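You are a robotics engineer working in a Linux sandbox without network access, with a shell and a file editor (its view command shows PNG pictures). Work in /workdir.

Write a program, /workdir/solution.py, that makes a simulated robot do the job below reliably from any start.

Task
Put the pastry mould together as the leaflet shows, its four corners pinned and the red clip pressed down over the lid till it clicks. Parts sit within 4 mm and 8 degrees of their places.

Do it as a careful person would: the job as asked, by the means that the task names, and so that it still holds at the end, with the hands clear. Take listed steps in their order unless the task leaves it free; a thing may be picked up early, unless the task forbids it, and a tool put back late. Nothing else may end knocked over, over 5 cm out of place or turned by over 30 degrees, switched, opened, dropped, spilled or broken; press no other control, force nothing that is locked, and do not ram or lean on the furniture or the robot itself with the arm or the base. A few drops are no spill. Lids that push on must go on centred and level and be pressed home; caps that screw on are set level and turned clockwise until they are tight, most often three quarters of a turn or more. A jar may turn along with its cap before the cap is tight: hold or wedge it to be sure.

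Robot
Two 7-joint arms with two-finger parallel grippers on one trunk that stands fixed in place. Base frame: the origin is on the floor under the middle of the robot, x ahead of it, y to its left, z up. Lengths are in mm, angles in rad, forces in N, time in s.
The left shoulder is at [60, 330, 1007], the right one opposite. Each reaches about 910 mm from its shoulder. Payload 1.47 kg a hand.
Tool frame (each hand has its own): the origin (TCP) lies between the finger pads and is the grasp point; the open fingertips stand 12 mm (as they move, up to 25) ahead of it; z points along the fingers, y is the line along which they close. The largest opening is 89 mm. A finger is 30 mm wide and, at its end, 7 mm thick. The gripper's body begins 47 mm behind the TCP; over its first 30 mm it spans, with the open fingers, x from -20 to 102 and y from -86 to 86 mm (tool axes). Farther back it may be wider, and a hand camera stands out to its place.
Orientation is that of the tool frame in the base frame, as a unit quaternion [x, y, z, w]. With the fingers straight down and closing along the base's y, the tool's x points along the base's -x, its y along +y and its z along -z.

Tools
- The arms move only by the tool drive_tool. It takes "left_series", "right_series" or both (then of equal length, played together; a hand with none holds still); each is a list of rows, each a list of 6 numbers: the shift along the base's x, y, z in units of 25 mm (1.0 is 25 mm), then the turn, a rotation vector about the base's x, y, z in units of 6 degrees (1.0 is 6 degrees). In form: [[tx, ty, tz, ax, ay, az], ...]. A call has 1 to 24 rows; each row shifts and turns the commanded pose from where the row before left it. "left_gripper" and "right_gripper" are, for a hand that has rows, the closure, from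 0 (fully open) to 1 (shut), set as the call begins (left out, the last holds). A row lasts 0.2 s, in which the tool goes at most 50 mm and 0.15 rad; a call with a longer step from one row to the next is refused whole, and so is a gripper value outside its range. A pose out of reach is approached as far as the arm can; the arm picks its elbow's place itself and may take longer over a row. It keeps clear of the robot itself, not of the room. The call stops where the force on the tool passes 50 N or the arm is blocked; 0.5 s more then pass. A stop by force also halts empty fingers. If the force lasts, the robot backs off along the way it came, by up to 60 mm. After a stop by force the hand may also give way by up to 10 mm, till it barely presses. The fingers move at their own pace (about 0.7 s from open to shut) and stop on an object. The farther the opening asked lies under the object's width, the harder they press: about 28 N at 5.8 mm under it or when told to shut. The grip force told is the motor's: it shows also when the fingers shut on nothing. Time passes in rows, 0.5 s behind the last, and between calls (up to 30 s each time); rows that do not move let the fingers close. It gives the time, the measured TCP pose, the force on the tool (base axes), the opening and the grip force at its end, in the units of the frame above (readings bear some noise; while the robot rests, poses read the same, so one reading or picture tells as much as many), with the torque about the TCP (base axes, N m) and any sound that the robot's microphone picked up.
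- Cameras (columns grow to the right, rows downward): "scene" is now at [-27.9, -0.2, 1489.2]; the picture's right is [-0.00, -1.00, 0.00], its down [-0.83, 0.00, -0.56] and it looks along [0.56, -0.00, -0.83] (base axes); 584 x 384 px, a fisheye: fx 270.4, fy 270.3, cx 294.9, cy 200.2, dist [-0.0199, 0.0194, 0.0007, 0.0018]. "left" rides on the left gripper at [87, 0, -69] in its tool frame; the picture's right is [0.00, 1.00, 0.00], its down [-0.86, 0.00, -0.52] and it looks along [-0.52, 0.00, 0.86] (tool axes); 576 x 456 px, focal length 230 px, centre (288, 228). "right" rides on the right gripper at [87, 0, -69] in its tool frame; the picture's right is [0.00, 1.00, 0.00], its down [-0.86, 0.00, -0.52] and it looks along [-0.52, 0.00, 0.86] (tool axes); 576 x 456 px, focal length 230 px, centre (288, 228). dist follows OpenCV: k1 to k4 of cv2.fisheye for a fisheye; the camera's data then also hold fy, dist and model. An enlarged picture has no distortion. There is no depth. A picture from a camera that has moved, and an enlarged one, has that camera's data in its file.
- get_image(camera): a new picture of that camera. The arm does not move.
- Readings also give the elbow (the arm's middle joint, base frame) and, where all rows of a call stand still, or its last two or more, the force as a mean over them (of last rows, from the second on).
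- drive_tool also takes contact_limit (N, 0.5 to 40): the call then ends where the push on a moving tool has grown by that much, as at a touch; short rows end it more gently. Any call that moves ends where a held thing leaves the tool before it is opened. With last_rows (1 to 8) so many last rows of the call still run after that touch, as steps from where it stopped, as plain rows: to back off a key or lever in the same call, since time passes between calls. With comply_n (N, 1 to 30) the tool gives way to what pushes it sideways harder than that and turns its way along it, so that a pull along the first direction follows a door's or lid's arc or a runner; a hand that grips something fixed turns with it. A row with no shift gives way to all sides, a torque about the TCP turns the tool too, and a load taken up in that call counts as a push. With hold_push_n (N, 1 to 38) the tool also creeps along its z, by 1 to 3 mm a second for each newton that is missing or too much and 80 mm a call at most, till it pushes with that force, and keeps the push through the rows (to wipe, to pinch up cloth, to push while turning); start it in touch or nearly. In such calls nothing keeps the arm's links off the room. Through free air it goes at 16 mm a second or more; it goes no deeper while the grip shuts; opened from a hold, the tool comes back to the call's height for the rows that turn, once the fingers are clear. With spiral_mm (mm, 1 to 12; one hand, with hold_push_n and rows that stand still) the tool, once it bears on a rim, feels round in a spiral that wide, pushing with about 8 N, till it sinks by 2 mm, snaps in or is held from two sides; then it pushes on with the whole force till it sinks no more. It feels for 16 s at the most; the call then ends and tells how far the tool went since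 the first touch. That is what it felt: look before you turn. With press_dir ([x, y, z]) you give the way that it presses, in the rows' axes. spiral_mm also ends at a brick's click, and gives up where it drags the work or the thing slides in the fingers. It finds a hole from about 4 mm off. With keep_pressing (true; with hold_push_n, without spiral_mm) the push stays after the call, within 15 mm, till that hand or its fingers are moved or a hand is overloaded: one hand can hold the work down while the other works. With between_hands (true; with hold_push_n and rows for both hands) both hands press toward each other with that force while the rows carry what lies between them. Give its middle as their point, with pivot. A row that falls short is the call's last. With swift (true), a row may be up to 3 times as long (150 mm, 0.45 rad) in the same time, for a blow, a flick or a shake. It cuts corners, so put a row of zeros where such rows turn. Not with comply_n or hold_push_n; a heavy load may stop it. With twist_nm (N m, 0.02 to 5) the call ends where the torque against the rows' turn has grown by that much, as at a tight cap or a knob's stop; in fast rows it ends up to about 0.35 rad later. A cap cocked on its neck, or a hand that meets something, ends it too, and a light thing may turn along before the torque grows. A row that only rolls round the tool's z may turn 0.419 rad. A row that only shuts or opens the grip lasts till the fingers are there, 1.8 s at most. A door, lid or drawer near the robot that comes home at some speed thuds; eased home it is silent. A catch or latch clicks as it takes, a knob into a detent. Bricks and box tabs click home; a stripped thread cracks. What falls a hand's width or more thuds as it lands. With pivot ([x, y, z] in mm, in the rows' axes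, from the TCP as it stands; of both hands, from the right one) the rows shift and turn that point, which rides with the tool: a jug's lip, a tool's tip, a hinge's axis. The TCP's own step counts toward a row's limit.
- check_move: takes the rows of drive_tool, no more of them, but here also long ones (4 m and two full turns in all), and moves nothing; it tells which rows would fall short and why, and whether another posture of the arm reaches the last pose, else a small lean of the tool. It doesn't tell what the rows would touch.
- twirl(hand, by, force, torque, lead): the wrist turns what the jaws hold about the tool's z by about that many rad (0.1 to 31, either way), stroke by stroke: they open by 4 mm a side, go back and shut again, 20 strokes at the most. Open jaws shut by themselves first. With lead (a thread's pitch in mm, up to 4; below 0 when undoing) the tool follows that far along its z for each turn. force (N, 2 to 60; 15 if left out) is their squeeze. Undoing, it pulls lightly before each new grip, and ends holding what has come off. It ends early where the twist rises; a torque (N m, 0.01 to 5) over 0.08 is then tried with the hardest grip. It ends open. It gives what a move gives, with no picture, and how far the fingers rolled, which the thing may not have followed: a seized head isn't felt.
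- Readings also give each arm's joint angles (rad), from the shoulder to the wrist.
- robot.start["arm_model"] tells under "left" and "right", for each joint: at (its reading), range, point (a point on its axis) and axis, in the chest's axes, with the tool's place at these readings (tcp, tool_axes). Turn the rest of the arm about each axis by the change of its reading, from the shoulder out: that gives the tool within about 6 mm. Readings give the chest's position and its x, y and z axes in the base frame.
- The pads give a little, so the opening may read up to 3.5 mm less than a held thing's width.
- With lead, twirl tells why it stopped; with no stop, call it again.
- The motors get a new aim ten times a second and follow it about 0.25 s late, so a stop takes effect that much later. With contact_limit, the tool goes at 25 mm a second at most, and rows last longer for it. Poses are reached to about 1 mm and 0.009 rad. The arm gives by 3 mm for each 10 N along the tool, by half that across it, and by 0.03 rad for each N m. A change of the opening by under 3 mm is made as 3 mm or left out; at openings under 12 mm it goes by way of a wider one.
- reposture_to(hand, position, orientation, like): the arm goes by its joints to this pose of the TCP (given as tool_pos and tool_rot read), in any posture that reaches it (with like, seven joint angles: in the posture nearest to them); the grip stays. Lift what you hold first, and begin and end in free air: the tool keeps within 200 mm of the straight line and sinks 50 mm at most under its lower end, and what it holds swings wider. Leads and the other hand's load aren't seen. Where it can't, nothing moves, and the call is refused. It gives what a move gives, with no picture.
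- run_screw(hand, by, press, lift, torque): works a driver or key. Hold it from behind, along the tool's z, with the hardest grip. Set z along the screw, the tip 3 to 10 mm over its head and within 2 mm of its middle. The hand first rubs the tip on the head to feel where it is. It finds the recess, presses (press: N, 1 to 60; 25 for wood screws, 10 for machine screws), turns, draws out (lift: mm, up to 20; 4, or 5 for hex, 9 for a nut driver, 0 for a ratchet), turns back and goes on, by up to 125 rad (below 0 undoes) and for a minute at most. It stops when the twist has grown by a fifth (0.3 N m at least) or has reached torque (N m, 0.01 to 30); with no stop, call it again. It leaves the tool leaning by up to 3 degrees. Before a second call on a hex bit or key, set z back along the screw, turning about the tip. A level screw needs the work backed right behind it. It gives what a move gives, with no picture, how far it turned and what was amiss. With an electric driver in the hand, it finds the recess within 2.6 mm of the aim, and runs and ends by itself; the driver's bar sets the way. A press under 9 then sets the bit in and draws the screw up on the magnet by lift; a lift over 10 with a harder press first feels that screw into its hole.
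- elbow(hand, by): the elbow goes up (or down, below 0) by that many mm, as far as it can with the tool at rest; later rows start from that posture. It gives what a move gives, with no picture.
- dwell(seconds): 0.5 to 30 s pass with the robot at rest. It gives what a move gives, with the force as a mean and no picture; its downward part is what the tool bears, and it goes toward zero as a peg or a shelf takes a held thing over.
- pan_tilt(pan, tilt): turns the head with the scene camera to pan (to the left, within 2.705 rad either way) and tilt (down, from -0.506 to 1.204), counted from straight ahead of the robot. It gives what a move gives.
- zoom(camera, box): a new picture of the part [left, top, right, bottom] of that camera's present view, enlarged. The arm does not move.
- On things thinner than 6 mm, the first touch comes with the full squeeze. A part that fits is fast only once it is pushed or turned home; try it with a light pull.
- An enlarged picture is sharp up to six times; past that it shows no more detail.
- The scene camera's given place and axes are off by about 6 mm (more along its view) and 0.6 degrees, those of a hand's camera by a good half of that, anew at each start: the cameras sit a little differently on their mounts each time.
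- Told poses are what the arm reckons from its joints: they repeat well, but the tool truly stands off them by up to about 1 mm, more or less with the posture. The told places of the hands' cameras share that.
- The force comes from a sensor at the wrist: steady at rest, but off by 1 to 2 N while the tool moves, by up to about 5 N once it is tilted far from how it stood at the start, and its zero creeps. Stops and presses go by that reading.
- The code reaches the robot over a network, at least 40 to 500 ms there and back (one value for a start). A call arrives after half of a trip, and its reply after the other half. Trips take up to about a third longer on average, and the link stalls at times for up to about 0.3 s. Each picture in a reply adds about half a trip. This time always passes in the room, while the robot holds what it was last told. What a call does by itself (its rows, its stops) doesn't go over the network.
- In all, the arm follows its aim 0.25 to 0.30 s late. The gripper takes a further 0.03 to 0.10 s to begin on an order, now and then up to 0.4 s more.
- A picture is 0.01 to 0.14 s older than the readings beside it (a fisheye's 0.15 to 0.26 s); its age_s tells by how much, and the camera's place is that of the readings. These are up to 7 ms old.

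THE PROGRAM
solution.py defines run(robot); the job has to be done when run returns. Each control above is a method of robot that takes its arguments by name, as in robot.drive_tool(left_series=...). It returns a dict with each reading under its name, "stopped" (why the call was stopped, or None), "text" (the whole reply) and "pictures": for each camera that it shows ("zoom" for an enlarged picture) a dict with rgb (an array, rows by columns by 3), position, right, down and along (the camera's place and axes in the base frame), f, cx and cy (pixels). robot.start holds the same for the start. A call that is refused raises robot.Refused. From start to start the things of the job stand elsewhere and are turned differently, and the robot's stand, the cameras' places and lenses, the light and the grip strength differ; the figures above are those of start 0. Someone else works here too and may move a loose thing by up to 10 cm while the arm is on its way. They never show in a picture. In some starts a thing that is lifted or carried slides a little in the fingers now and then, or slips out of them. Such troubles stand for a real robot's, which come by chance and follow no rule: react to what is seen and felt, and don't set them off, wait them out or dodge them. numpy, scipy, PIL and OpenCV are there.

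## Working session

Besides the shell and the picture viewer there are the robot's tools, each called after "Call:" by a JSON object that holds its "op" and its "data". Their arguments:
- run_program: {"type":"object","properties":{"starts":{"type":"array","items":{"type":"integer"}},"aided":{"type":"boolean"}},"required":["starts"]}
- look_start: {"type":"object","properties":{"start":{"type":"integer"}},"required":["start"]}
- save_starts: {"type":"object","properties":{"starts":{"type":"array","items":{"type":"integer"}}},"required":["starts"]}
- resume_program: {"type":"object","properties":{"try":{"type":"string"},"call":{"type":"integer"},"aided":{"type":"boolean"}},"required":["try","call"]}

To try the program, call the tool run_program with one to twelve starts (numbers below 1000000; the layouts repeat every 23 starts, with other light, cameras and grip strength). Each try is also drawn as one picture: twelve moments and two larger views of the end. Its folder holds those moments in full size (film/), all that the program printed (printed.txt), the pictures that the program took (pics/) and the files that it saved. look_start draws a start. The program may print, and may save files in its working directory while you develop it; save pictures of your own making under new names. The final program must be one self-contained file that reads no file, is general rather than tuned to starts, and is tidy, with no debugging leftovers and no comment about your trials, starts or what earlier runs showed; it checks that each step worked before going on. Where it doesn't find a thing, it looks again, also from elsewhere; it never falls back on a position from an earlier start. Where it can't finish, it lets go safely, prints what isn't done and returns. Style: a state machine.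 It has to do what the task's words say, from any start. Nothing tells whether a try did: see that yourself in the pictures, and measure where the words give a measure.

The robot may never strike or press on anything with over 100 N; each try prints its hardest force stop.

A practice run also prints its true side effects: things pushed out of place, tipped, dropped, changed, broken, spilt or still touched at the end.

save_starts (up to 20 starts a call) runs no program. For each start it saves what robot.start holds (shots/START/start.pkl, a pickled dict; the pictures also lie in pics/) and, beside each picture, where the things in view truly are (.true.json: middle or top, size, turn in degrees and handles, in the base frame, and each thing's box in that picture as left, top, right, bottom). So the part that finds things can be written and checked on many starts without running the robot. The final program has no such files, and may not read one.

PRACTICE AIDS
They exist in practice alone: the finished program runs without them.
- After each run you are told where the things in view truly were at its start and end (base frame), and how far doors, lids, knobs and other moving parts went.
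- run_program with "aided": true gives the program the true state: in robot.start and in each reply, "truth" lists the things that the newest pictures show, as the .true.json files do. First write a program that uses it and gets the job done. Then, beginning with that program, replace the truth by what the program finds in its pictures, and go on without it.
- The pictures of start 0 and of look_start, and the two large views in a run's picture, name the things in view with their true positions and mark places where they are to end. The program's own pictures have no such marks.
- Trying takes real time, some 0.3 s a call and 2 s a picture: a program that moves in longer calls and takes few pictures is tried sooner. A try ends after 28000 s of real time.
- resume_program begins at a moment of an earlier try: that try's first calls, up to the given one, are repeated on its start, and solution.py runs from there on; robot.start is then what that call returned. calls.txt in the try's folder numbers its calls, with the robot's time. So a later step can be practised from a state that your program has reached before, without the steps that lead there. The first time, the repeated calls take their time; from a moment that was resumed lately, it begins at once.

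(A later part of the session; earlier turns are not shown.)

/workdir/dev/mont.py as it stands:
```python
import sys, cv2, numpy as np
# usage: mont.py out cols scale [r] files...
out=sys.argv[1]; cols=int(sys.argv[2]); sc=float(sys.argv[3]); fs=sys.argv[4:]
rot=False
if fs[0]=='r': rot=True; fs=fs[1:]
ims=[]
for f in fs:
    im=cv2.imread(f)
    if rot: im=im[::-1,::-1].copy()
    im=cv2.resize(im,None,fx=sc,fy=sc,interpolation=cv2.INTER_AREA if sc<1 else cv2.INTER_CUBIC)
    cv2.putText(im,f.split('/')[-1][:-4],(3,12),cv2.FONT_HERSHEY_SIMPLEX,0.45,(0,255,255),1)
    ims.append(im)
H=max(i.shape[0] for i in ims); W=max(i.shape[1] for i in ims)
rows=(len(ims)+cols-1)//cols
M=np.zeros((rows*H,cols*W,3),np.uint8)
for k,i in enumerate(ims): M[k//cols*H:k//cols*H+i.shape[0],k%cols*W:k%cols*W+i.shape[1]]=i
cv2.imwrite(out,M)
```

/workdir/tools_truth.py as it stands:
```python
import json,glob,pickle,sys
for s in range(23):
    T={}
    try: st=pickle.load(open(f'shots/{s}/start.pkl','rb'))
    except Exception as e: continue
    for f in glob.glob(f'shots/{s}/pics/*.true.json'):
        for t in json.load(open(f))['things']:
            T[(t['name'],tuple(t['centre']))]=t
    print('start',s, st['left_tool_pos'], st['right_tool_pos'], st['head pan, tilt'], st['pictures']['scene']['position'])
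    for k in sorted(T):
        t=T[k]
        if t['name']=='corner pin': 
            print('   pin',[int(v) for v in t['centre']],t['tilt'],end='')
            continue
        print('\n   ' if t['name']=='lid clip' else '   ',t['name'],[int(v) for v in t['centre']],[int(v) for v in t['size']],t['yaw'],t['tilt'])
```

View /tmp/m.png

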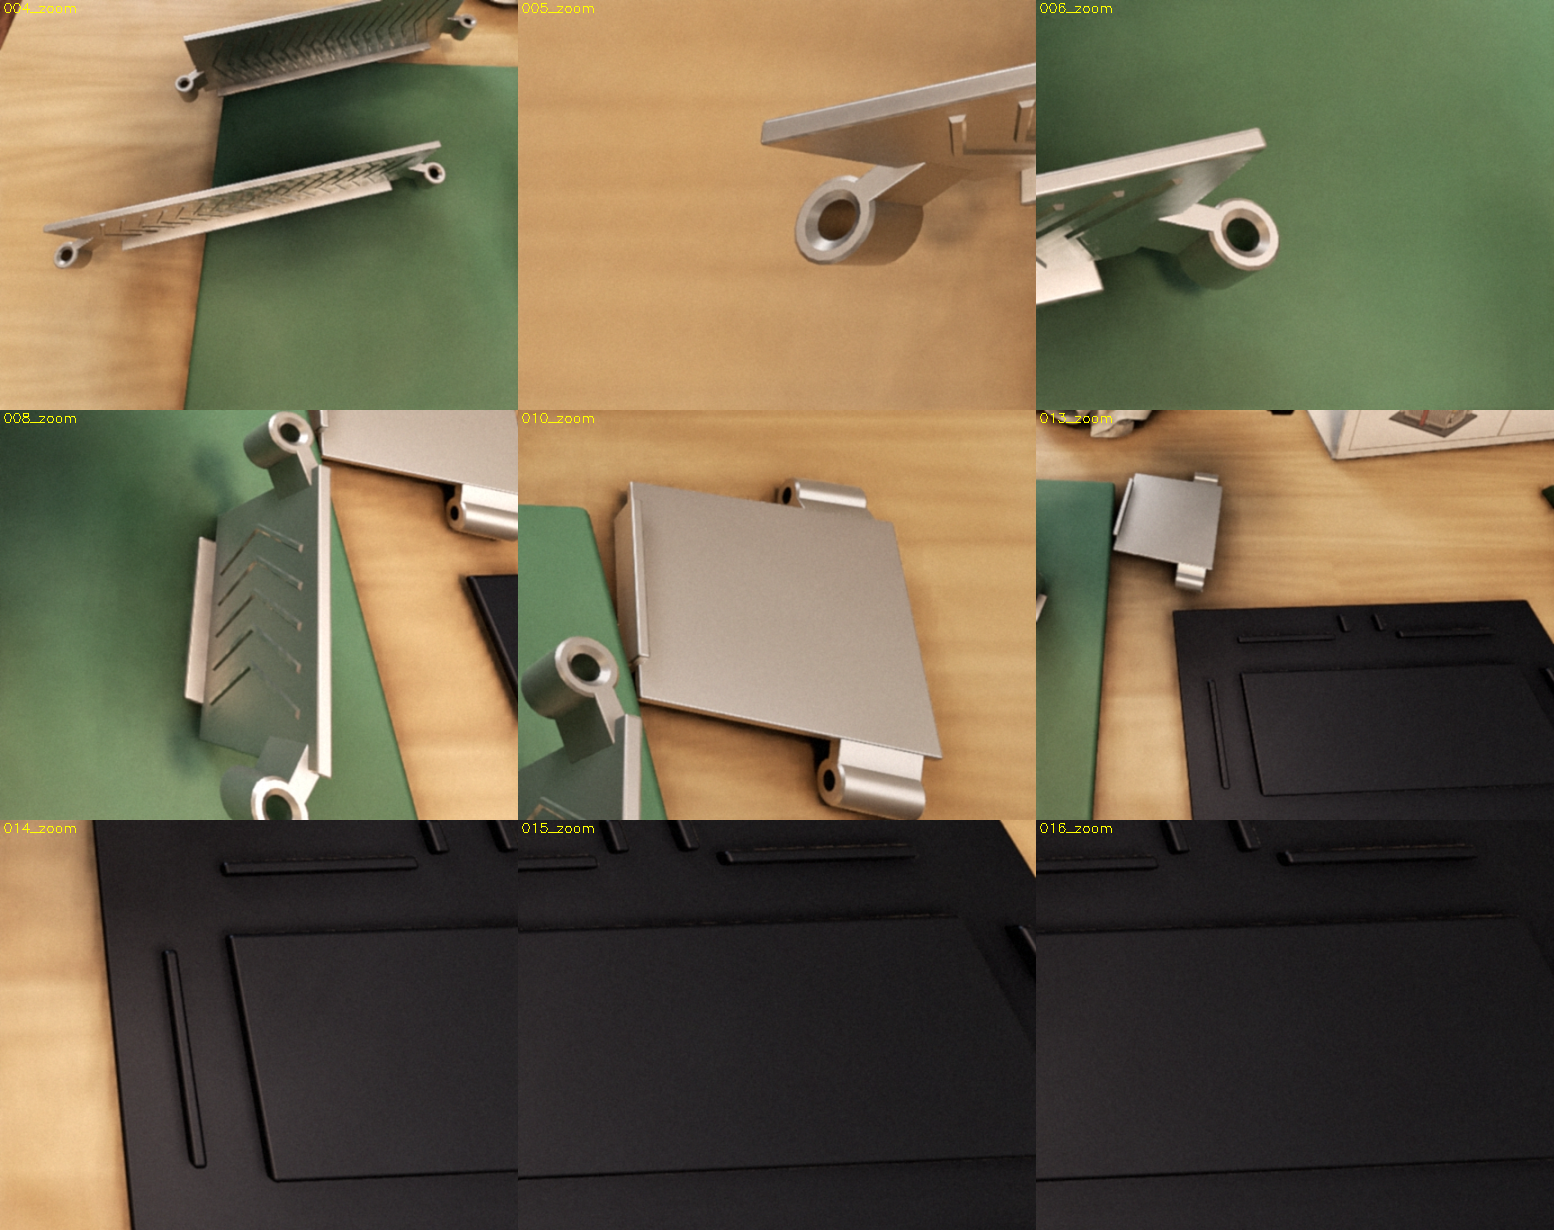

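View /tmp/m2.png

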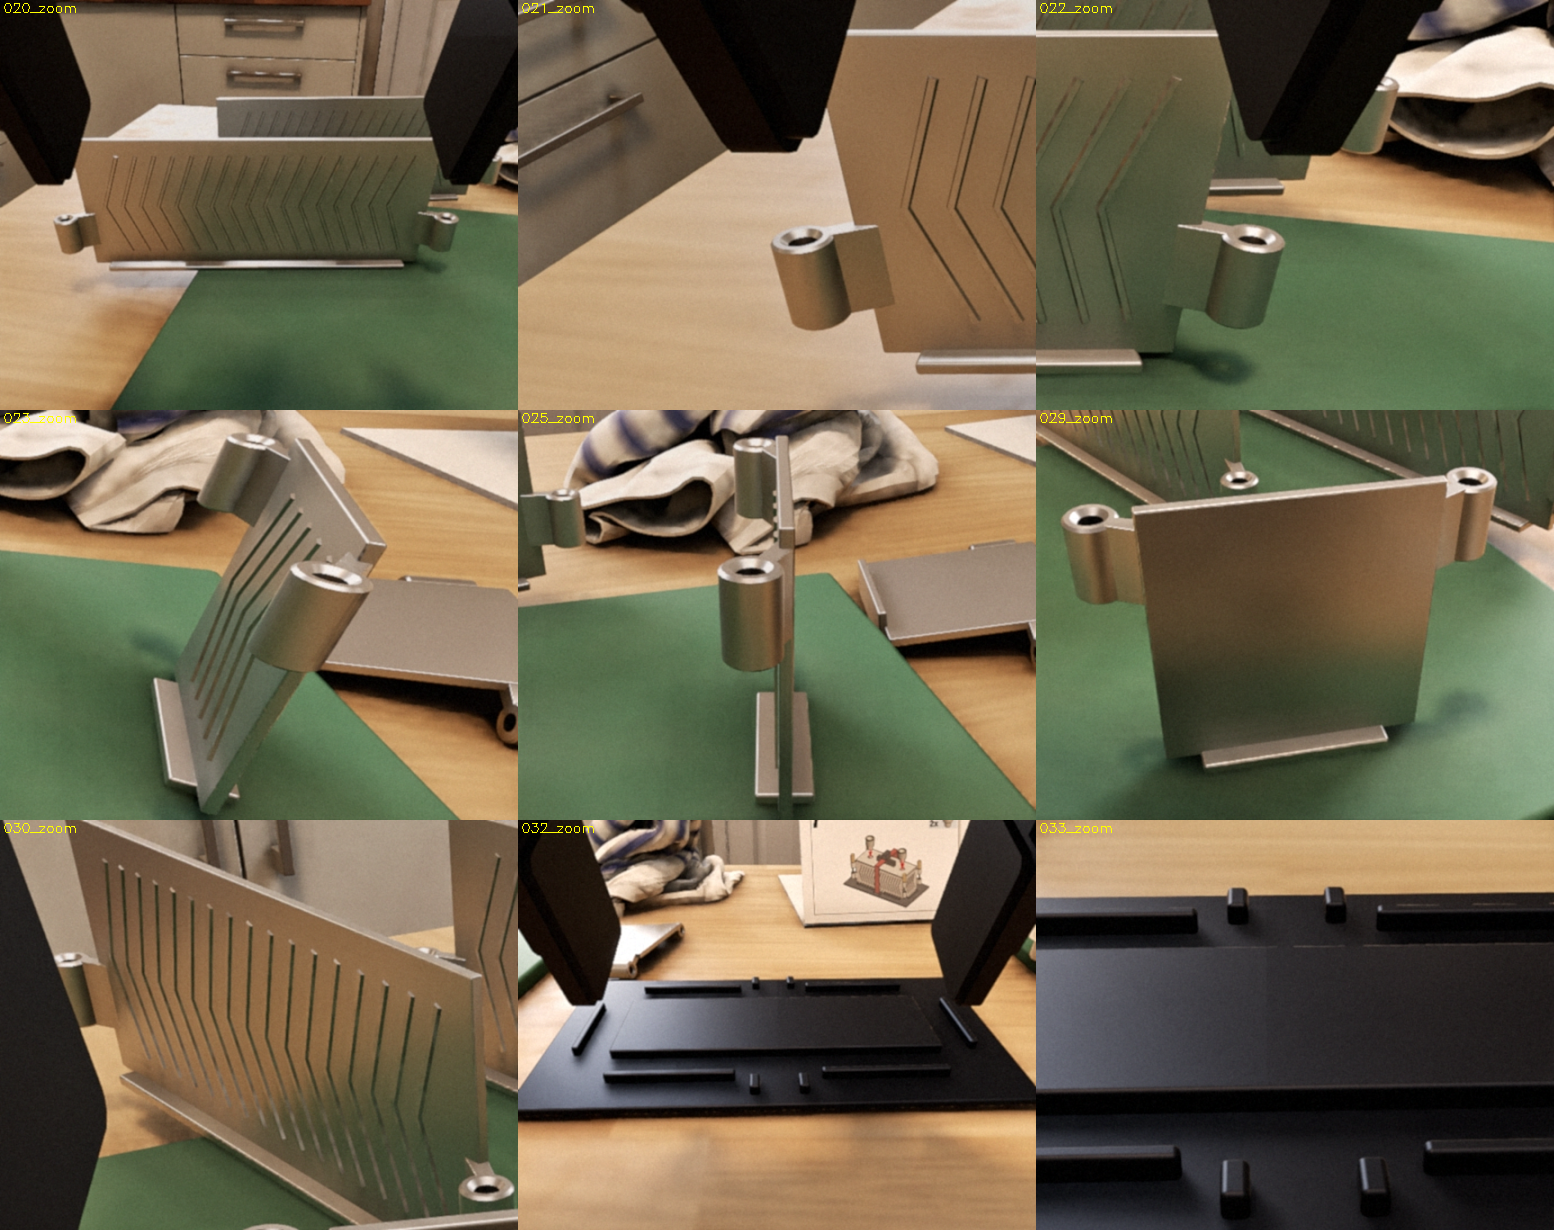

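View /tmp/m3.png

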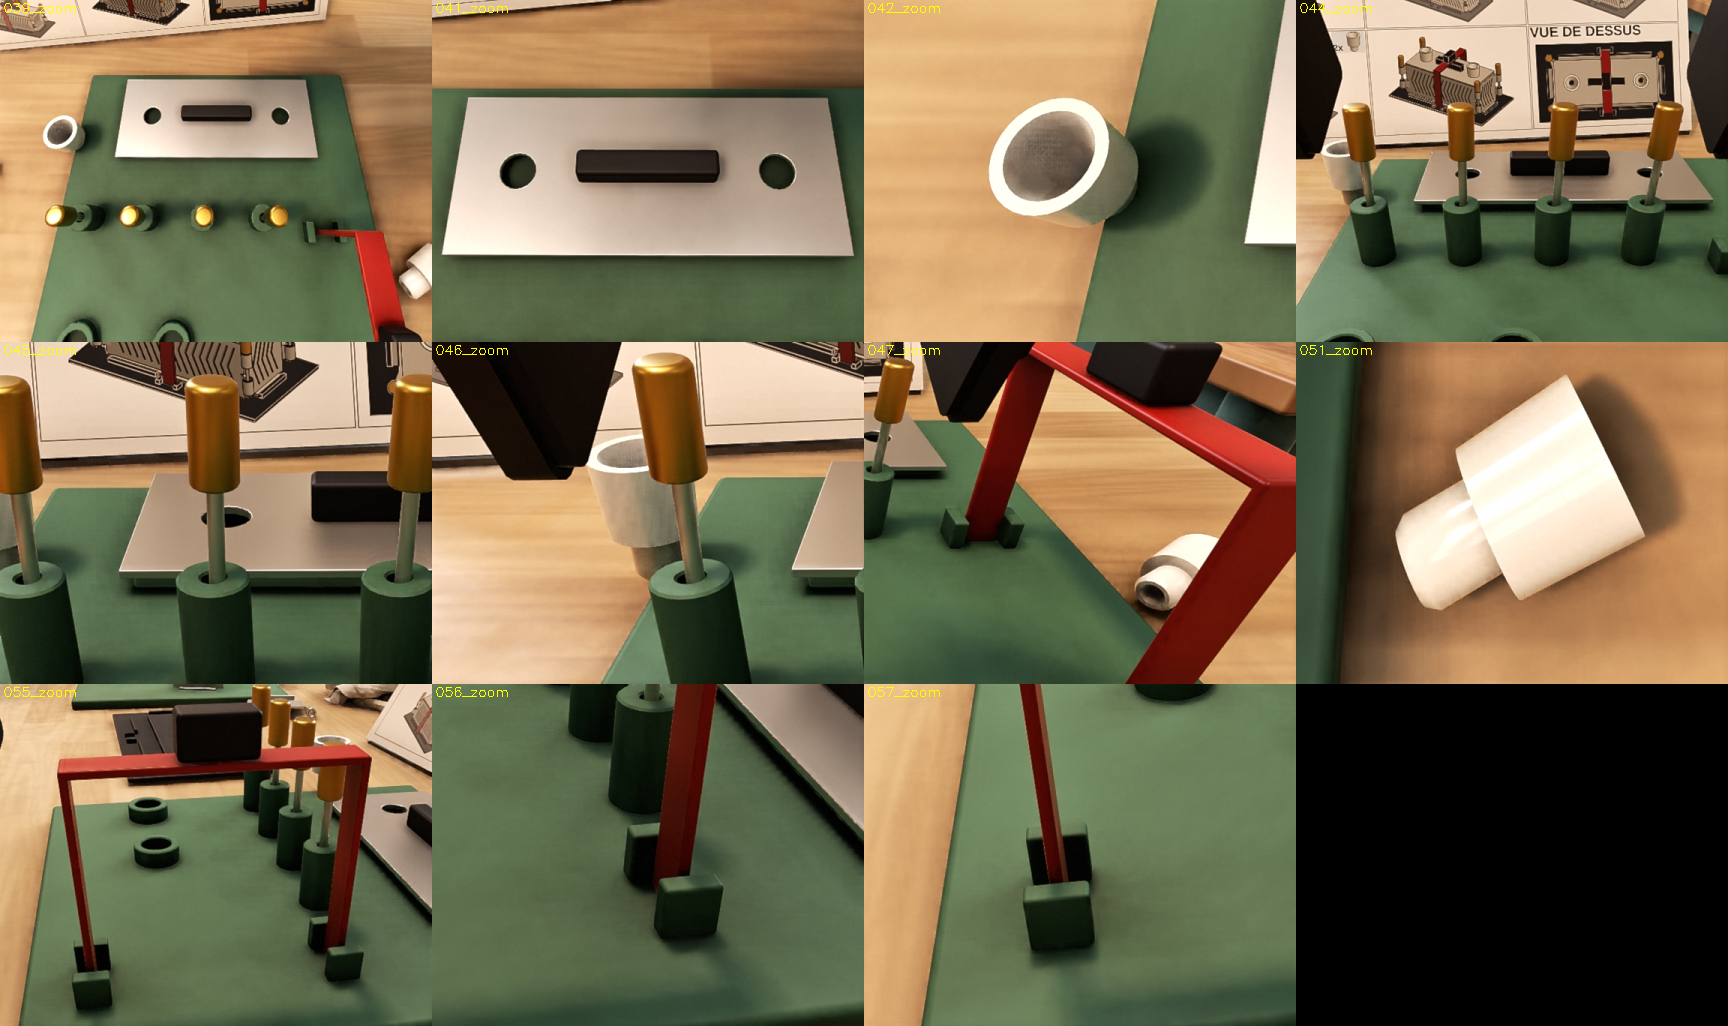

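```bash
cd /workdir; cat > dev/sc.py <<'EOF'
import pickle, cv2, numpy as np
ims=[]
for s in range(20):
    st=pickle.load(open(f'shots/{s}/start.pkl','rb'))
    p=st['pictures']['scene']
    # top view on the table plane
    xs=np.linspace(1100,330,230); ys=np.linspace(780,-620,420)
    X,Y=np.meshgrid(xs,ys,indexing='ij')
    P=np.stack([X,Y,np.full_like(X,750)],-1)-p['position']
    q=np.stack([P@p['right'],P@p['down'],P@p['along']],-1)
    r=np.hypot(q[...,0],q[...,1]); th=np.arctan2(r,q[...,2]); k=p['dist']
    td=th*(1+k[0]*th**2+k[1]*th**4+k[2]*th**6+k[3]*th**8)
    u=p['cx']+p['f']*td*q[...,0]/r; v=p['cy']+p['fy']*td*q[...,1]/r
    im=cv2.remap(p['rgb'][...,::-1].copy(),u.astype('f4'),v.astype('f4'),cv2.INTER_CUBIC)
    cv2.putText(im,str(s),(3,14),0,0.5,(0,255,255),1)
    ims.append(im)
cv2.imwrite('/tmp/m.png',np.vstack([np.hstack(ims[i:i+4]) for i in range(0,20,4)]))
EOF
python3 dev/sc.py
```

```text
(no output)
```

View /tmp/m.png

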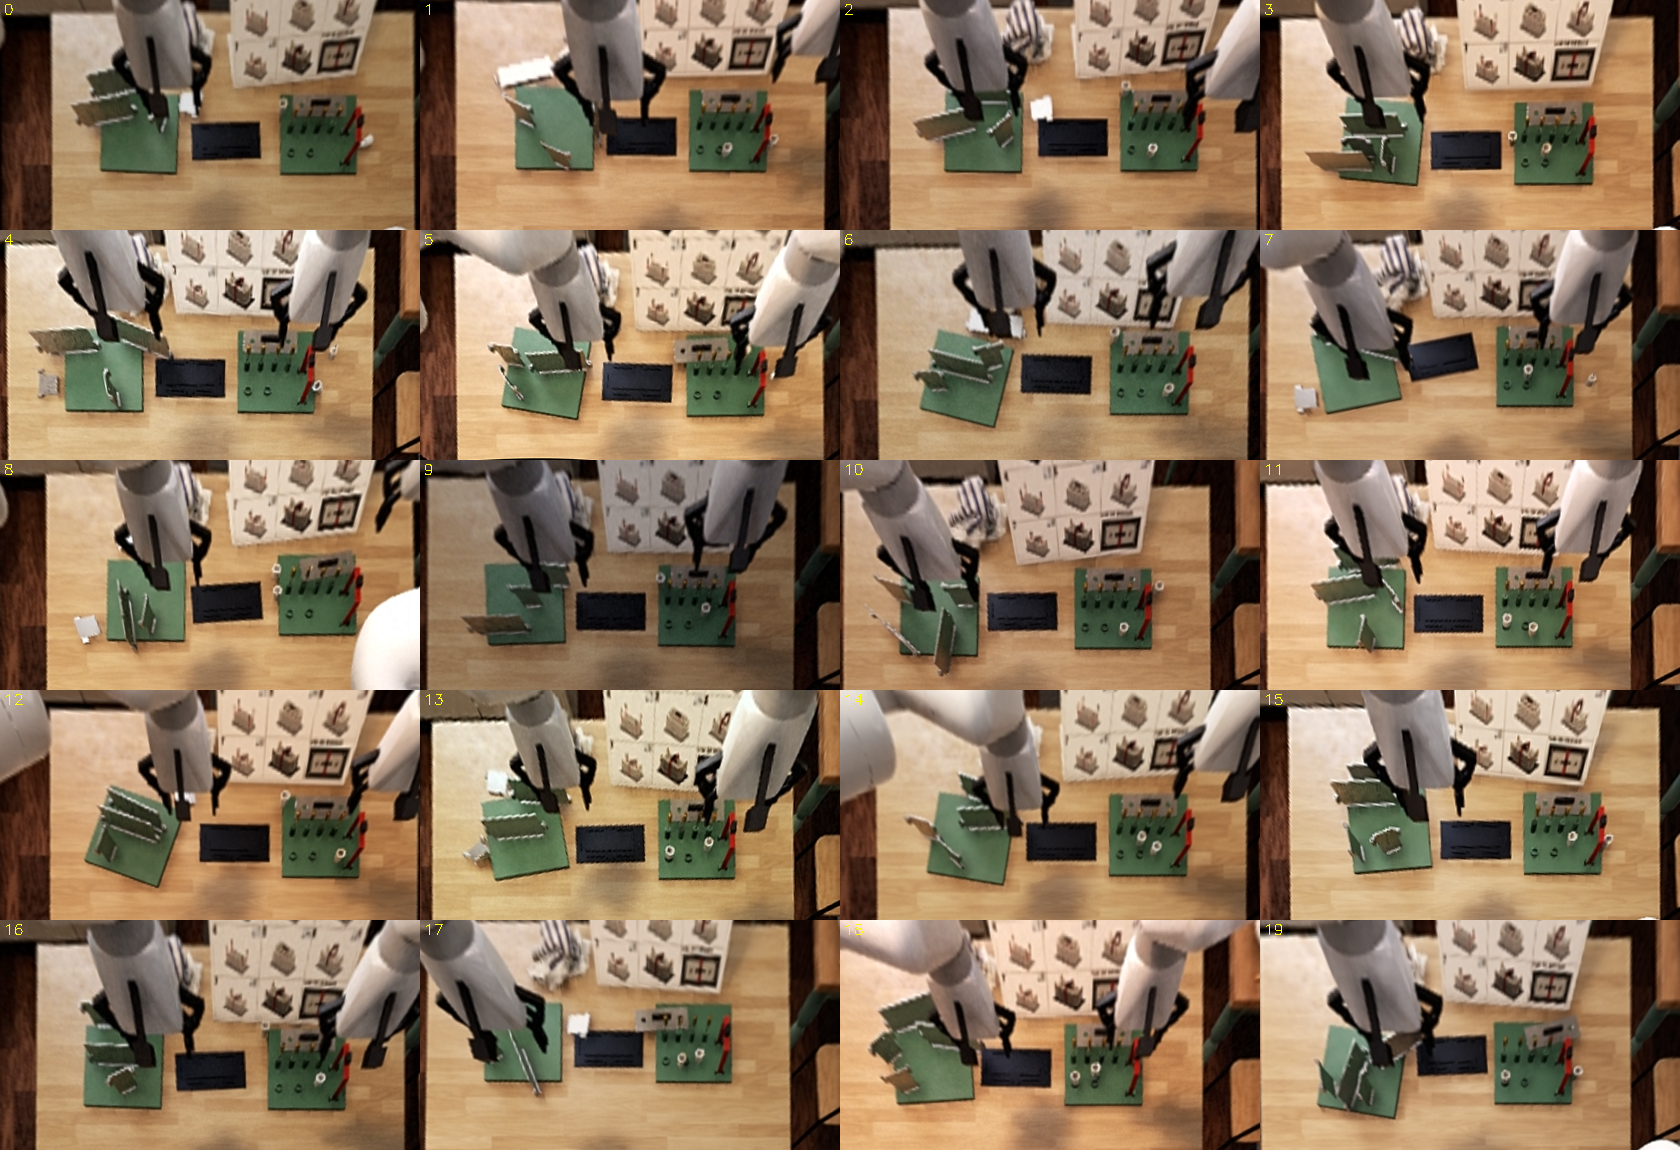

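```bash
cd /workdir
cat > dev/geo0.py <<'EOF'
import numpy as np, cv2, json
from scipy.spatial.transform import Rotation as Rot
from scipy.optimize import least_squares
from scipy.ndimage import map_coordinates
def rv(v): return Rot.from_rotvec(v).as_matrix()
def Rz(a): return rv([0,0,np.radians(a)])
class Cam:
    def __init__(s,path):
        j=json.load(open(path+'.json')); s.im=cv2.imread(path+'.png'); s.name=path[-8:]
        s.p0=np.array(j['position']); M=np.array([j['right'],j['down'],j['along']]); U,_,V=np.linalg.svd(M); s.M0=U@V
        s.f,s.cx,s.cy=j['f'],j['cx'],j['cy']; s.cal(np.zeros(6))
        g=cv2.GaussianBlur(np.log(s.im.astype('f4')+12),(0,0),1.0)
        s.gx=cv2.Sobel(g,cv2.CV_32F,1,0)/8; s.gy=cv2.Sobel(g,cv2.CV_32F,0,1)/8
    def cal(s,d): s.M=rv(d[3:6]/200)@s.M0; s.p=s.p0+s.M0.T@d[:3]
    def proj(s,P):
        q=(P-s.p)@s.M.T; return np.stack([s.cx+s.f*q[:,0]/q[:,2],s.cy+s.f*q[:,1]/q[:,2]],1)
def box(x0,x1,y0,y1,z0,z1): return ('b',np.array([min(x0,x1),min(y0,y1),z0]),np.array([max(x0,x1),max(y0,y1),z1]))
def cyl(x,y,z0,z1,r0,r1=None,rings=()): return ('c',x,y,z0,z1,r0,r0 if r1 is None else r1,rings)
def edges(S,eye,n=14):
    P=[];T=[]
    t=(np.arange(n)+.5)/n
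    for s in S:
        if s[0]=='b':
            lo,hi=s[1],s[2]
            for a in range(3):
                b,c=(a+1)%3,(a+2)%3
                for u in (lo[b],hi[b]):
                    for v in (lo[c],hi[c]):
                        p=np.zeros((n,3)); p[:,a]=lo[a]+t*(hi[a]-lo[a]); p[:,b]=u; p[:,c]=v
                        P.append(p); T.append(np.tile(np.eye(3)[a]*(hi[a]-lo[a]),(n,1)))
        else:
            _,x,y,z0,z1,r0,r1,rings=s
            a=np.arange(24)/24*2*np.pi
            for z,r in ((z0,r0),(z1,r1))+tuple(rings):
                P.append(np.stack([x+r*np.cos(a),y+r*np.sin(a),z+0*a],1)); T.append(np.stack([-np.sin(a),np.cos(a),0*a],1)*r*3)
            d=np.hypot(eye[0]-x,eye[1]-y); ph=np.arctan2(eye[1]-y,eye[0]-x)
            re=r0+(r1-r0)*(eye[2]-z0)/(z1-z0)
            for sg in (1,-1):
                an=ph+sg*np.arccos(np.clip(re/d,-1,1)); r=r0+(r1-r0)*t
                P.append(np.stack([x+r*np.cos(an),y+r*np.sin(an),z0+(z1-z0)*t],1)); T.append(np.tile([(r1-r0)*np.cos(an),(r1-r0)*np.sin(an),z1-z0],(n,1)))
    return np.vstack(P),np.vstack(T)
def hidden(S,P,eye,e=0.12):
    h=np.zeros(len(P),bool); D=eye-P; D/=np.linalg.norm(D,axis=1)[:,None]
    ts=np.r_[0,0.3,0.6,1,1.5,2,3,4,6,8,10,13,16,20,25,30,35,40,50,60]
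    for s in S:
        if s[0]=='b':
            a=(s[1]+e-P)/D; b=(s[2]-e-P)/D
            t0=np.minimum(a,b).max(1); t1=np.maximum(a,b).min(1); h|=(t1>np.maximum(t0,0))
        else:
            _,x,y,z0,z1,r0,r1,_=s
            Q=P[:,None]+ts[None,:,None]*D[:,None]
            r=r0+(r1-r0)*(Q[...,2]-z0)/(z1-z0)
            h|=((Q[...,2]>z0+e)&(Q[...,2]<z1-e)&(np.hypot(Q[...,0]-x,Q[...,1]-y)<r-e)).any(1)
    return h
def fit(objs,par,free,prior={},ranges=(14,10,7,5,3,3,2,2)):
    # objs: list of (model fn(par)->solids, pose fn(par)->(R,t), [(cam, calkey)])
    def geom(par):
        out=[]
        for mf,pf,cams in objs:
            S=mf(par); R,t=pf(par)
            for c,k in cams:
                c.cal(np.array([par[k+str(i)] for i in range(6)])); eye=R.T@(c.p-t)
                P,T=edges(S,eye); out.append((c,S,eye,P,T,c.proj(P@R.T+t),R,t))
        return out
    for rg in ranges:
        cs=[]
        for c,S,eye,P,T,uv,R,t in geom(par):
            c.cal(np.array([par[[k for mf,pf,cams in objs for cc,k in cams if cc is c][0]+str(i)] for i in range(6)]))
            d=c.proj((P+T*1e-3)@R.T+t)-uv; L=np.linalg.norm(d,axis=1)+1e-9; nrm=np.stack([-d[:,1],d[:,0]],1)/L[:,None]
            ok=~hidden(S,P,eye)&(uv[:,0]>5)&(uv[:,0]<c.im.shape[1]-5)&(uv[:,1]>5)&(uv[:,1]<c.im.shape[0]-5)
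            o=np.arange(-rg,rg+.01,.25); q=uv[:,None]+o[None,:,None]*nrm[:,None]
            g=0
            for ch in range(3):
                gx=map_coordinates(c.gx[...,ch],[q[...,1],q[...,0]],order=1); gy=map_coordinates(c.gy[...,ch],[q[...,1],q[...,0]],order=1)
                g=g+np.maximum(0,np.abs(gx*nrm[:,:1]+gy*nrm[:,1:])-np.abs(gx*nrm[:,1:]-gy*nrm[:,:1]))
            k=g.argmax(1); gm=g.max(1); ok&=(k>0)&(k<len(o)-1)&(gm>0.04)
            w=np.minimum(gm/0.15,1)*np.sqrt(np.minimum(L*1e3/100,1))
            cs.append((ok,(uv+o[k][:,None]*nrm)[ok],nrm[ok],w[ok]))
        def res(x):
            p=dict(par); p.update(zip(free,x))
            r=[((g[5][ok]-m)*n).sum(1)*w for g,(ok,m,n,w) in zip(geom(p),cs)]
            r.append([(p[k]-v)/s for k,(v,s) in prior.items()]); r.append((x-x0)*0.3)
            return np.concatenate(r)
        x0=np.array([par[k] for k in free],float)
        so=least_squares(res,x0,loss='soft_l1',f_scale=1,max_nfev=4,diff_step=None,x_scale=1.0)
        par.update(zip(free,so.x))
    print('rms',np.sqrt(np.mean(so.fun**2)))
    return par
def draw(objs,par,out,cols=3,sc=0.9):
    ims={}
    for mf,pf,cams in objs:
        S=mf(par); R,t=pf(par)
        for c,k in cams:
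            c.cal(np.array([par[k+str(i)] for i in range(6)])); eye=R.T@(c.p-t)
            P,T=edges(S,eye,30); P=P[~hidden(S,P,eye)]; uv=c.proj(P@R.T+t)
            im=ims.setdefault(c.name,(255*(c.im/255.)**0.7).astype('u1'))
            for u,v in uv:
                if abs(u)<3000 and abs(v)<3000: cv2.circle(im,(int(u*8),int(v*8)),7,(255,0,255),-1,cv2.LINE_AA,3)
    L=[cv2.resize(i[::-1,::-1],None,fx=sc,fy=sc,interpolation=cv2.INTER_AREA) for i in ims.values()]
    while len(L)%cols: L.append(0*L[0])
    cv2.imwrite(out,np.vstack([np.hstack(L[i:i+cols]) for i in range(0,len(L),cols)]))
EOF
cat > dev/fit1.py <<'EOF'
import sys; sys.path.insert(0,'dev')
from geo0 import *
import pickle
C=lambda n:(Cam(f'runs/004_start0/pics/{n:03d}_zoom'),'L')
c={n:C(n) for n in (4,5,6,8,10,13,14,20,21,22,23,25,29,30,32,33)}
def wall(k):
    def f(p):
        S=[box(-p[k+'pl'],p[k+'pl'],-p['t'],p['t'],0,70),box(-p[k+'fl'],p[k+'fl'],-p['fi'],p['fo'],0,p['fh'])]
        for s in (1,-1): S.append(cyl(s*p[k+'kx'],p[k+'ky'],p[k+'z0'],p[k+'z1'],p['kr'],rings=((p[k+'z1'],p['kc']),(p[k+'z1']-p['kd'],p['kh']))))
        return S
    return f
def pose(k,z): return lambda p:(Rz(p[k+'a']),np.array([p[k+'x'],p[k+'y'],z]))
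par=dict(lpl=89,spl=33,t=1.5,lfl=80,sfl=22,fi=6,fo=6,fh=3,lkx=96,skx=41,lky=6.5,sky=6.5,lz0=14,lz1=32,sz0=48,sz1=66,kr=6.5,kc=4.8,kd=1.5,kh=3.2,
 Ax=704,Ay=410.6,Aa=101,Bx=688,By=233,Ba=-18)
par.update({f'L{i}':0 for i in range(6)})
objs=[(wall('l'),pose('A',752),[c[n] for n in (4,5,6,20,21,22,30)]),(wall('s'),pose('B',752),[c[n] for n in (8,23,25,29)])]
pr={f'L{i}':(0,1) for i in range(6)}
par=fit(objs,par,['Ax','Ay','Aa','Bx','By','Ba']+list(pr),pr,ranges=(25,20,14,10))
par=fit(objs,par,list(par),pr)
print({k:round(float(v),2) for k,v in par.items()})
pickle.dump(par,open('dev/par1.pkl','wb'))
draw(objs,par,'/tmp/m.png',4,0.75)
EOF
time python3 dev/fit1.py
```

```text
rms 3.5924936622786268
rms 0.6302394178892197
{'lpl': 87.93, 'spl': 32.83, 't': 1.44, 'lfl': 79.85, 'sfl': 24.1, 'fi': 7.14, 'fo': 6.98, 'fh': 2.81, 'lkx': 96.6, 'skx': 41.65, 'lky': 6.32, 'sky': 6.46, 'lz0': 14.57, 'lz1': 31.46, 'sz0': 48.7, 'sz1': 65.94, 'kr': 5.67, 'kc': 3.54, 'kd': 1.5, 'kh': 3.2, 'Ax': 704.26, 'Ay': 411.17, 'Aa': 101.45, 'Bx': 688.53, 'By': 233.64, 'Ba': -17.85, 'L0': -0.56, 'L1': -0.74, 'L2': -1.53, 'L3': -0.17, 'L4': 0.43, 'L5': -0.48}
real	0m9.100s
user	0m11.928s
sys	0m0.312s
```

View /tmp/m.png

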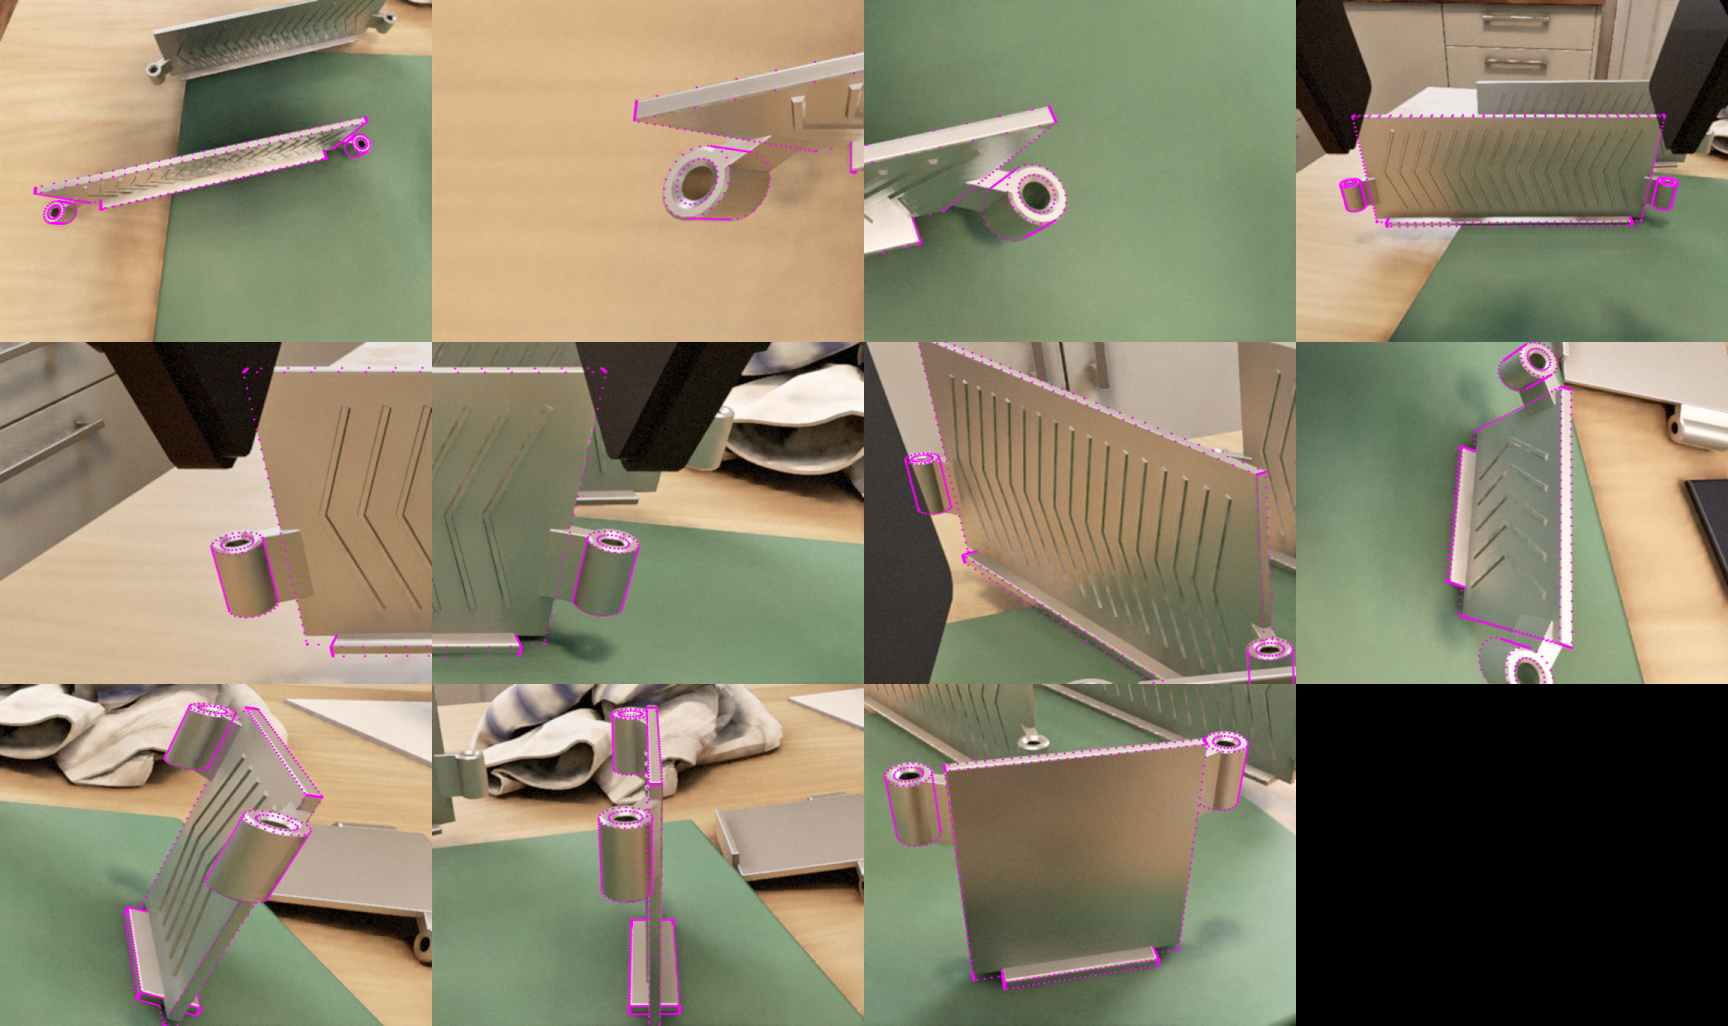

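```bash
cd /workdir; cat > dev/fit2.py <<'EOF'
import sys; sys.path.insert(0,'dev')
from geo0 import *
import pickle
C=lambda n,k:(Cam(f'runs/004_start0/pics/{n:03d}_zoom'),k)
c={n:C(n,'L') for n in (13,14,15,32,33)}
c.update({n:C(n,'R') for n in (39,41,42,44,45,46,47,51,55,56,57)})
p1=pickle.load(open('dev/par1.pkl','rb'))
def sole(p):
    S=[box(-118,118,-64,64,0,p['h']),box(-p['px'],p['px'],-p['py'],p['py'],p['h'],p['ph'])]
    for s in (1,-1):
        S.append(box(s*p['e0'],s*p['e1'],-p['el'],p['el'],p['h'],p['rh']))
        for t in (1,-1):
            S.append(box(s*p['r0'],s*p['r1'],t*p['ry0'],t*p['ry1'],p['h'],p['rh']))
            S.append(box(s*p['s0'],s*p['s1'],t*p['sy0'],t*p['sy1'],p['h'],12))
    return S
def pose(k,z): return lambda p:(Rz(p[k+'a']),np.array([p[k+'x'],p[k+'y'],z]))
par=dict(h=4,px=82,py=27,ph=8,e0=98,e1=102,el=24,rh=8,r0=19,r1=77,ry0=43,ry1=47,s0=9.5,s1=13.5,sy0=46,sy1=56,Sx=641,Sy=20,Sa=-88)
free=list(par)
par.update({f'L{i}':p1[f'L{i}'] for i in range(6)})
objs=[(sole,pose('S',740),[c[n] for n in (13,14,15,32,33)])]
par=fit(objs,par,['Sx','Sy','Sa'],ranges=(10,7))
par=fit(objs,par,free,ranges=(10,10,7,5,3,3,2,2))
print({k:round(float(v),2) for k,v in par.items()})
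draw(objs,par,'/tmp/m.png',3,0.9)
def lid(p):
    return [box(-89,89,-37,37,p['l0'],p['l1']),box(-p['hx'],p['hx'],-p['hy'],p['hy'],p['l1'],23),box(-p['ux'],p['ux'],-p['uy'],p['uy'],0,p['l0'])]+[cyl(s*p['ox'],0,p['l0'],p['l1'],p['or']) for s in (1,-1)]
def clip(p):
    return [box(-8,8,-52.5,52.5,p['c0'],p['c1']),box(-p['kx'],p['kx'],-p['ky'],p['ky'],p['c1'],p['c2'])]+[box(-8,8,s*p['ci'],s*52.5,0,p['c0']) for s in (1,-1)]
def chim(p): return [cyl(0,0,p['m1'],36,p['ra'],p['rb'],rings=((36,p['ri']),)),cyl(0,0,p['m0'],p['m1'],p['rn']),cyl(0,0,0,p['m0'],p['rt'],p['rn'])]
def pin(p): return [cyl(0,0,p['p1'],80,6),cyl(0,0,30,p['p1'],p['pr'])]
def board(p):
    S=[box(-135,135,-130,130,0,12)]
    for x in (-98,-53,-8,37): S.append(cyl(x,5,12,44,p['hr']))
    for x in (-95,-35): S.append(cyl(x,-70,12,p['gh'],p['gr'],rings=((p['gh'],p['gi']),)))
    for s in (1,-1):
        for t in (1,-1): S.append(box(85+s*p['b0'],85+s*p['b1'],-55+t*p['b2'],-55+t*p['b3'],12,p['bh']))
    return S
par=dict(l0=6,l1=9,hx=32,hy=7,ux=86,uy=31,ox=58,c0=88,c1=91,c2=107,kx=7,ky=15,ci=49.5,m1=14,m0=3,ra=12,rb=13.5,ri=10.5,rn=7.5,rt=6,p1=54,pr=2.2,hr=9,gh=19,gr=13,gi=9,b0=9,b1=15,b2=45,b3=57,bh=24,
  Dx=748,Dy=-295,Da=-90,Cx=605,Cy=-380,Ca=-90,Mx=726,My=-166,Ma=0,Bx=660,By=-295,Ba=-90,Nx=628,Ny=-453,Nz=752,N1=0,N2=0)
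par['or']=8.5
for i in range(4): par.update({f'P{i}x':665,f'P{i}y':-197-45*i,f'P{i}u':0,f'P{i}v':0})
par.update({f'R{i}':0 for i in range(6)})
def npose(p):
    R=Rz(-58+p['N1'])@rv([0,np.radians(86+p['N2']),0]); return R,np.array([p['Nx'],p['Ny'],p['Nz']])-18*R[:,2]
objs=[(lid,pose('D',752),[c[n] for n in (39,41,44,45)]),(clip,pose('C',752),[c[n] for n in (39,47,55,56,57)]),(chim,pose('M',752),[c[n] for n in (39,42,46)]),(chim,npose,[c[51]]),(board,pose('B',740),[c[n] for n in (39,41,44,45,47,55,56,57)])]
for i in range(4): objs.append((pin,(lambda i:lambda p:(rv([p[f'P{i}u']/80,p[f'P{i}v']/80,0]),np.array([p[f'P{i}x'],p[f'P{i}y'],752])))(i),[c[n] for n in (39,44,45,55)]))
pr={f'R{i}':(0,1) for i in range(6)}
par=fit(objs[:2],par,list(pr),pr,ranges=(16,10,6))
par=fit(objs,par,['Mx','My','Nx','Ny','N1']+[k for k in par if k[0]=='P'],pr,ranges=(24,16,10))
par=fit(objs,par,list(par),pr,ranges=(12,8,5,3,2))
print({k:round(float(v),2) for k,v in par.items()})
draw(objs,par,'/tmp/m2.png',4,0.75)
EOF
time python3 dev/fit2.py
```

```text
rms 2.1691576206104566
rms 0.4644632534446179
{'h': 6.91, 'px': 81.76, 'py': 26.64, 'ph': 11.77, 'e0': 100.54, 'e1': 100.5, 'el': 24.5, 'rh': 10.09, 'r0': 20.11, 'r1': 80.2, 'ry0': 43.97, 'ry1': 43.97, 's0': 8.93, 's1': 13.21, 'sy0': 47.52, 'sy1': 56.53, 'Sx': 641.18, 'Sy': 20.3, 'Sa': -88.44, 'L0': -0.56, 'L1': -0.74, 'L2': -1.53, 'L3': -0.17, 'L4': 0.43, 'L5': -0.48}
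rms 1.9414825674683696
rms 3.200677168899702
rms 0.6181289970043913
{'l0': 6.55, 'l1': 9.24, 'hx': 31.63, 'hy': 5.26, 'ux': 86.2, 'uy': 30.44, 'ox': 59.96, 'c0': 88.31, 'c1': 90.38, 'c2': 107.22, 'kx': 6.9, 'ky': 13.67, 'ci': 49.48, 'm1': 14.1, 'm0': 2.36, 'ra': 11.96, 'rb': 13.53, 'ri': 10.4, 'rn': 7.42, 'rt': 5.29, 'p1': 55.94, 'pr': 1.92, 'hr': 8.81, 'gh': 18.73, 'gr': 12.15, 'gi': 8.31, 'b0': 9.25, 'b1': 14.79, 'b2': 44.22, 'b3': 58.1, 'bh': 24.97, 'Dx': 748.57, 'Dy': -294.38, 'Da': -90.25, 'Cx': 605.03, 'Cy': -379.13, 'Ca': -90.02, 'Mx': 726.97, 'My': -165.11, 'Ma': 0.01, 'Bx': 660.15, 'By': -292.65, 'Ba': -89.91, 'Nx': 629.69, 'Ny': -451.61, 'Nz': 754.85, 'N1': -5.01, 'N2': -0.45, 'or': 8.02, 'P0x': 663.92, 'P0y': -194.93, 'P0u': 1.99, 'P0v': 1.38, 'P1x': 665.73, 'P1y': -239.22, 'P1u': 3.26, 'P1v': -1.03, 'P2x': 665.73, 'P2y': -284.41, 'P2u': 3.34, 'P2v': -1.45, 'P3x': 665.11, 'P3y': -329.99, 'P3u': 2.6, 'P3v': -0.16, 'R0': -1.29, 'R1': 2.04, 'R2': -1.81, 'R3': 0.44, 'R4': -1.12, 'R5': -0.66}
real	0m30.434s
user	0m34.049s
sys	0m0.268s
```

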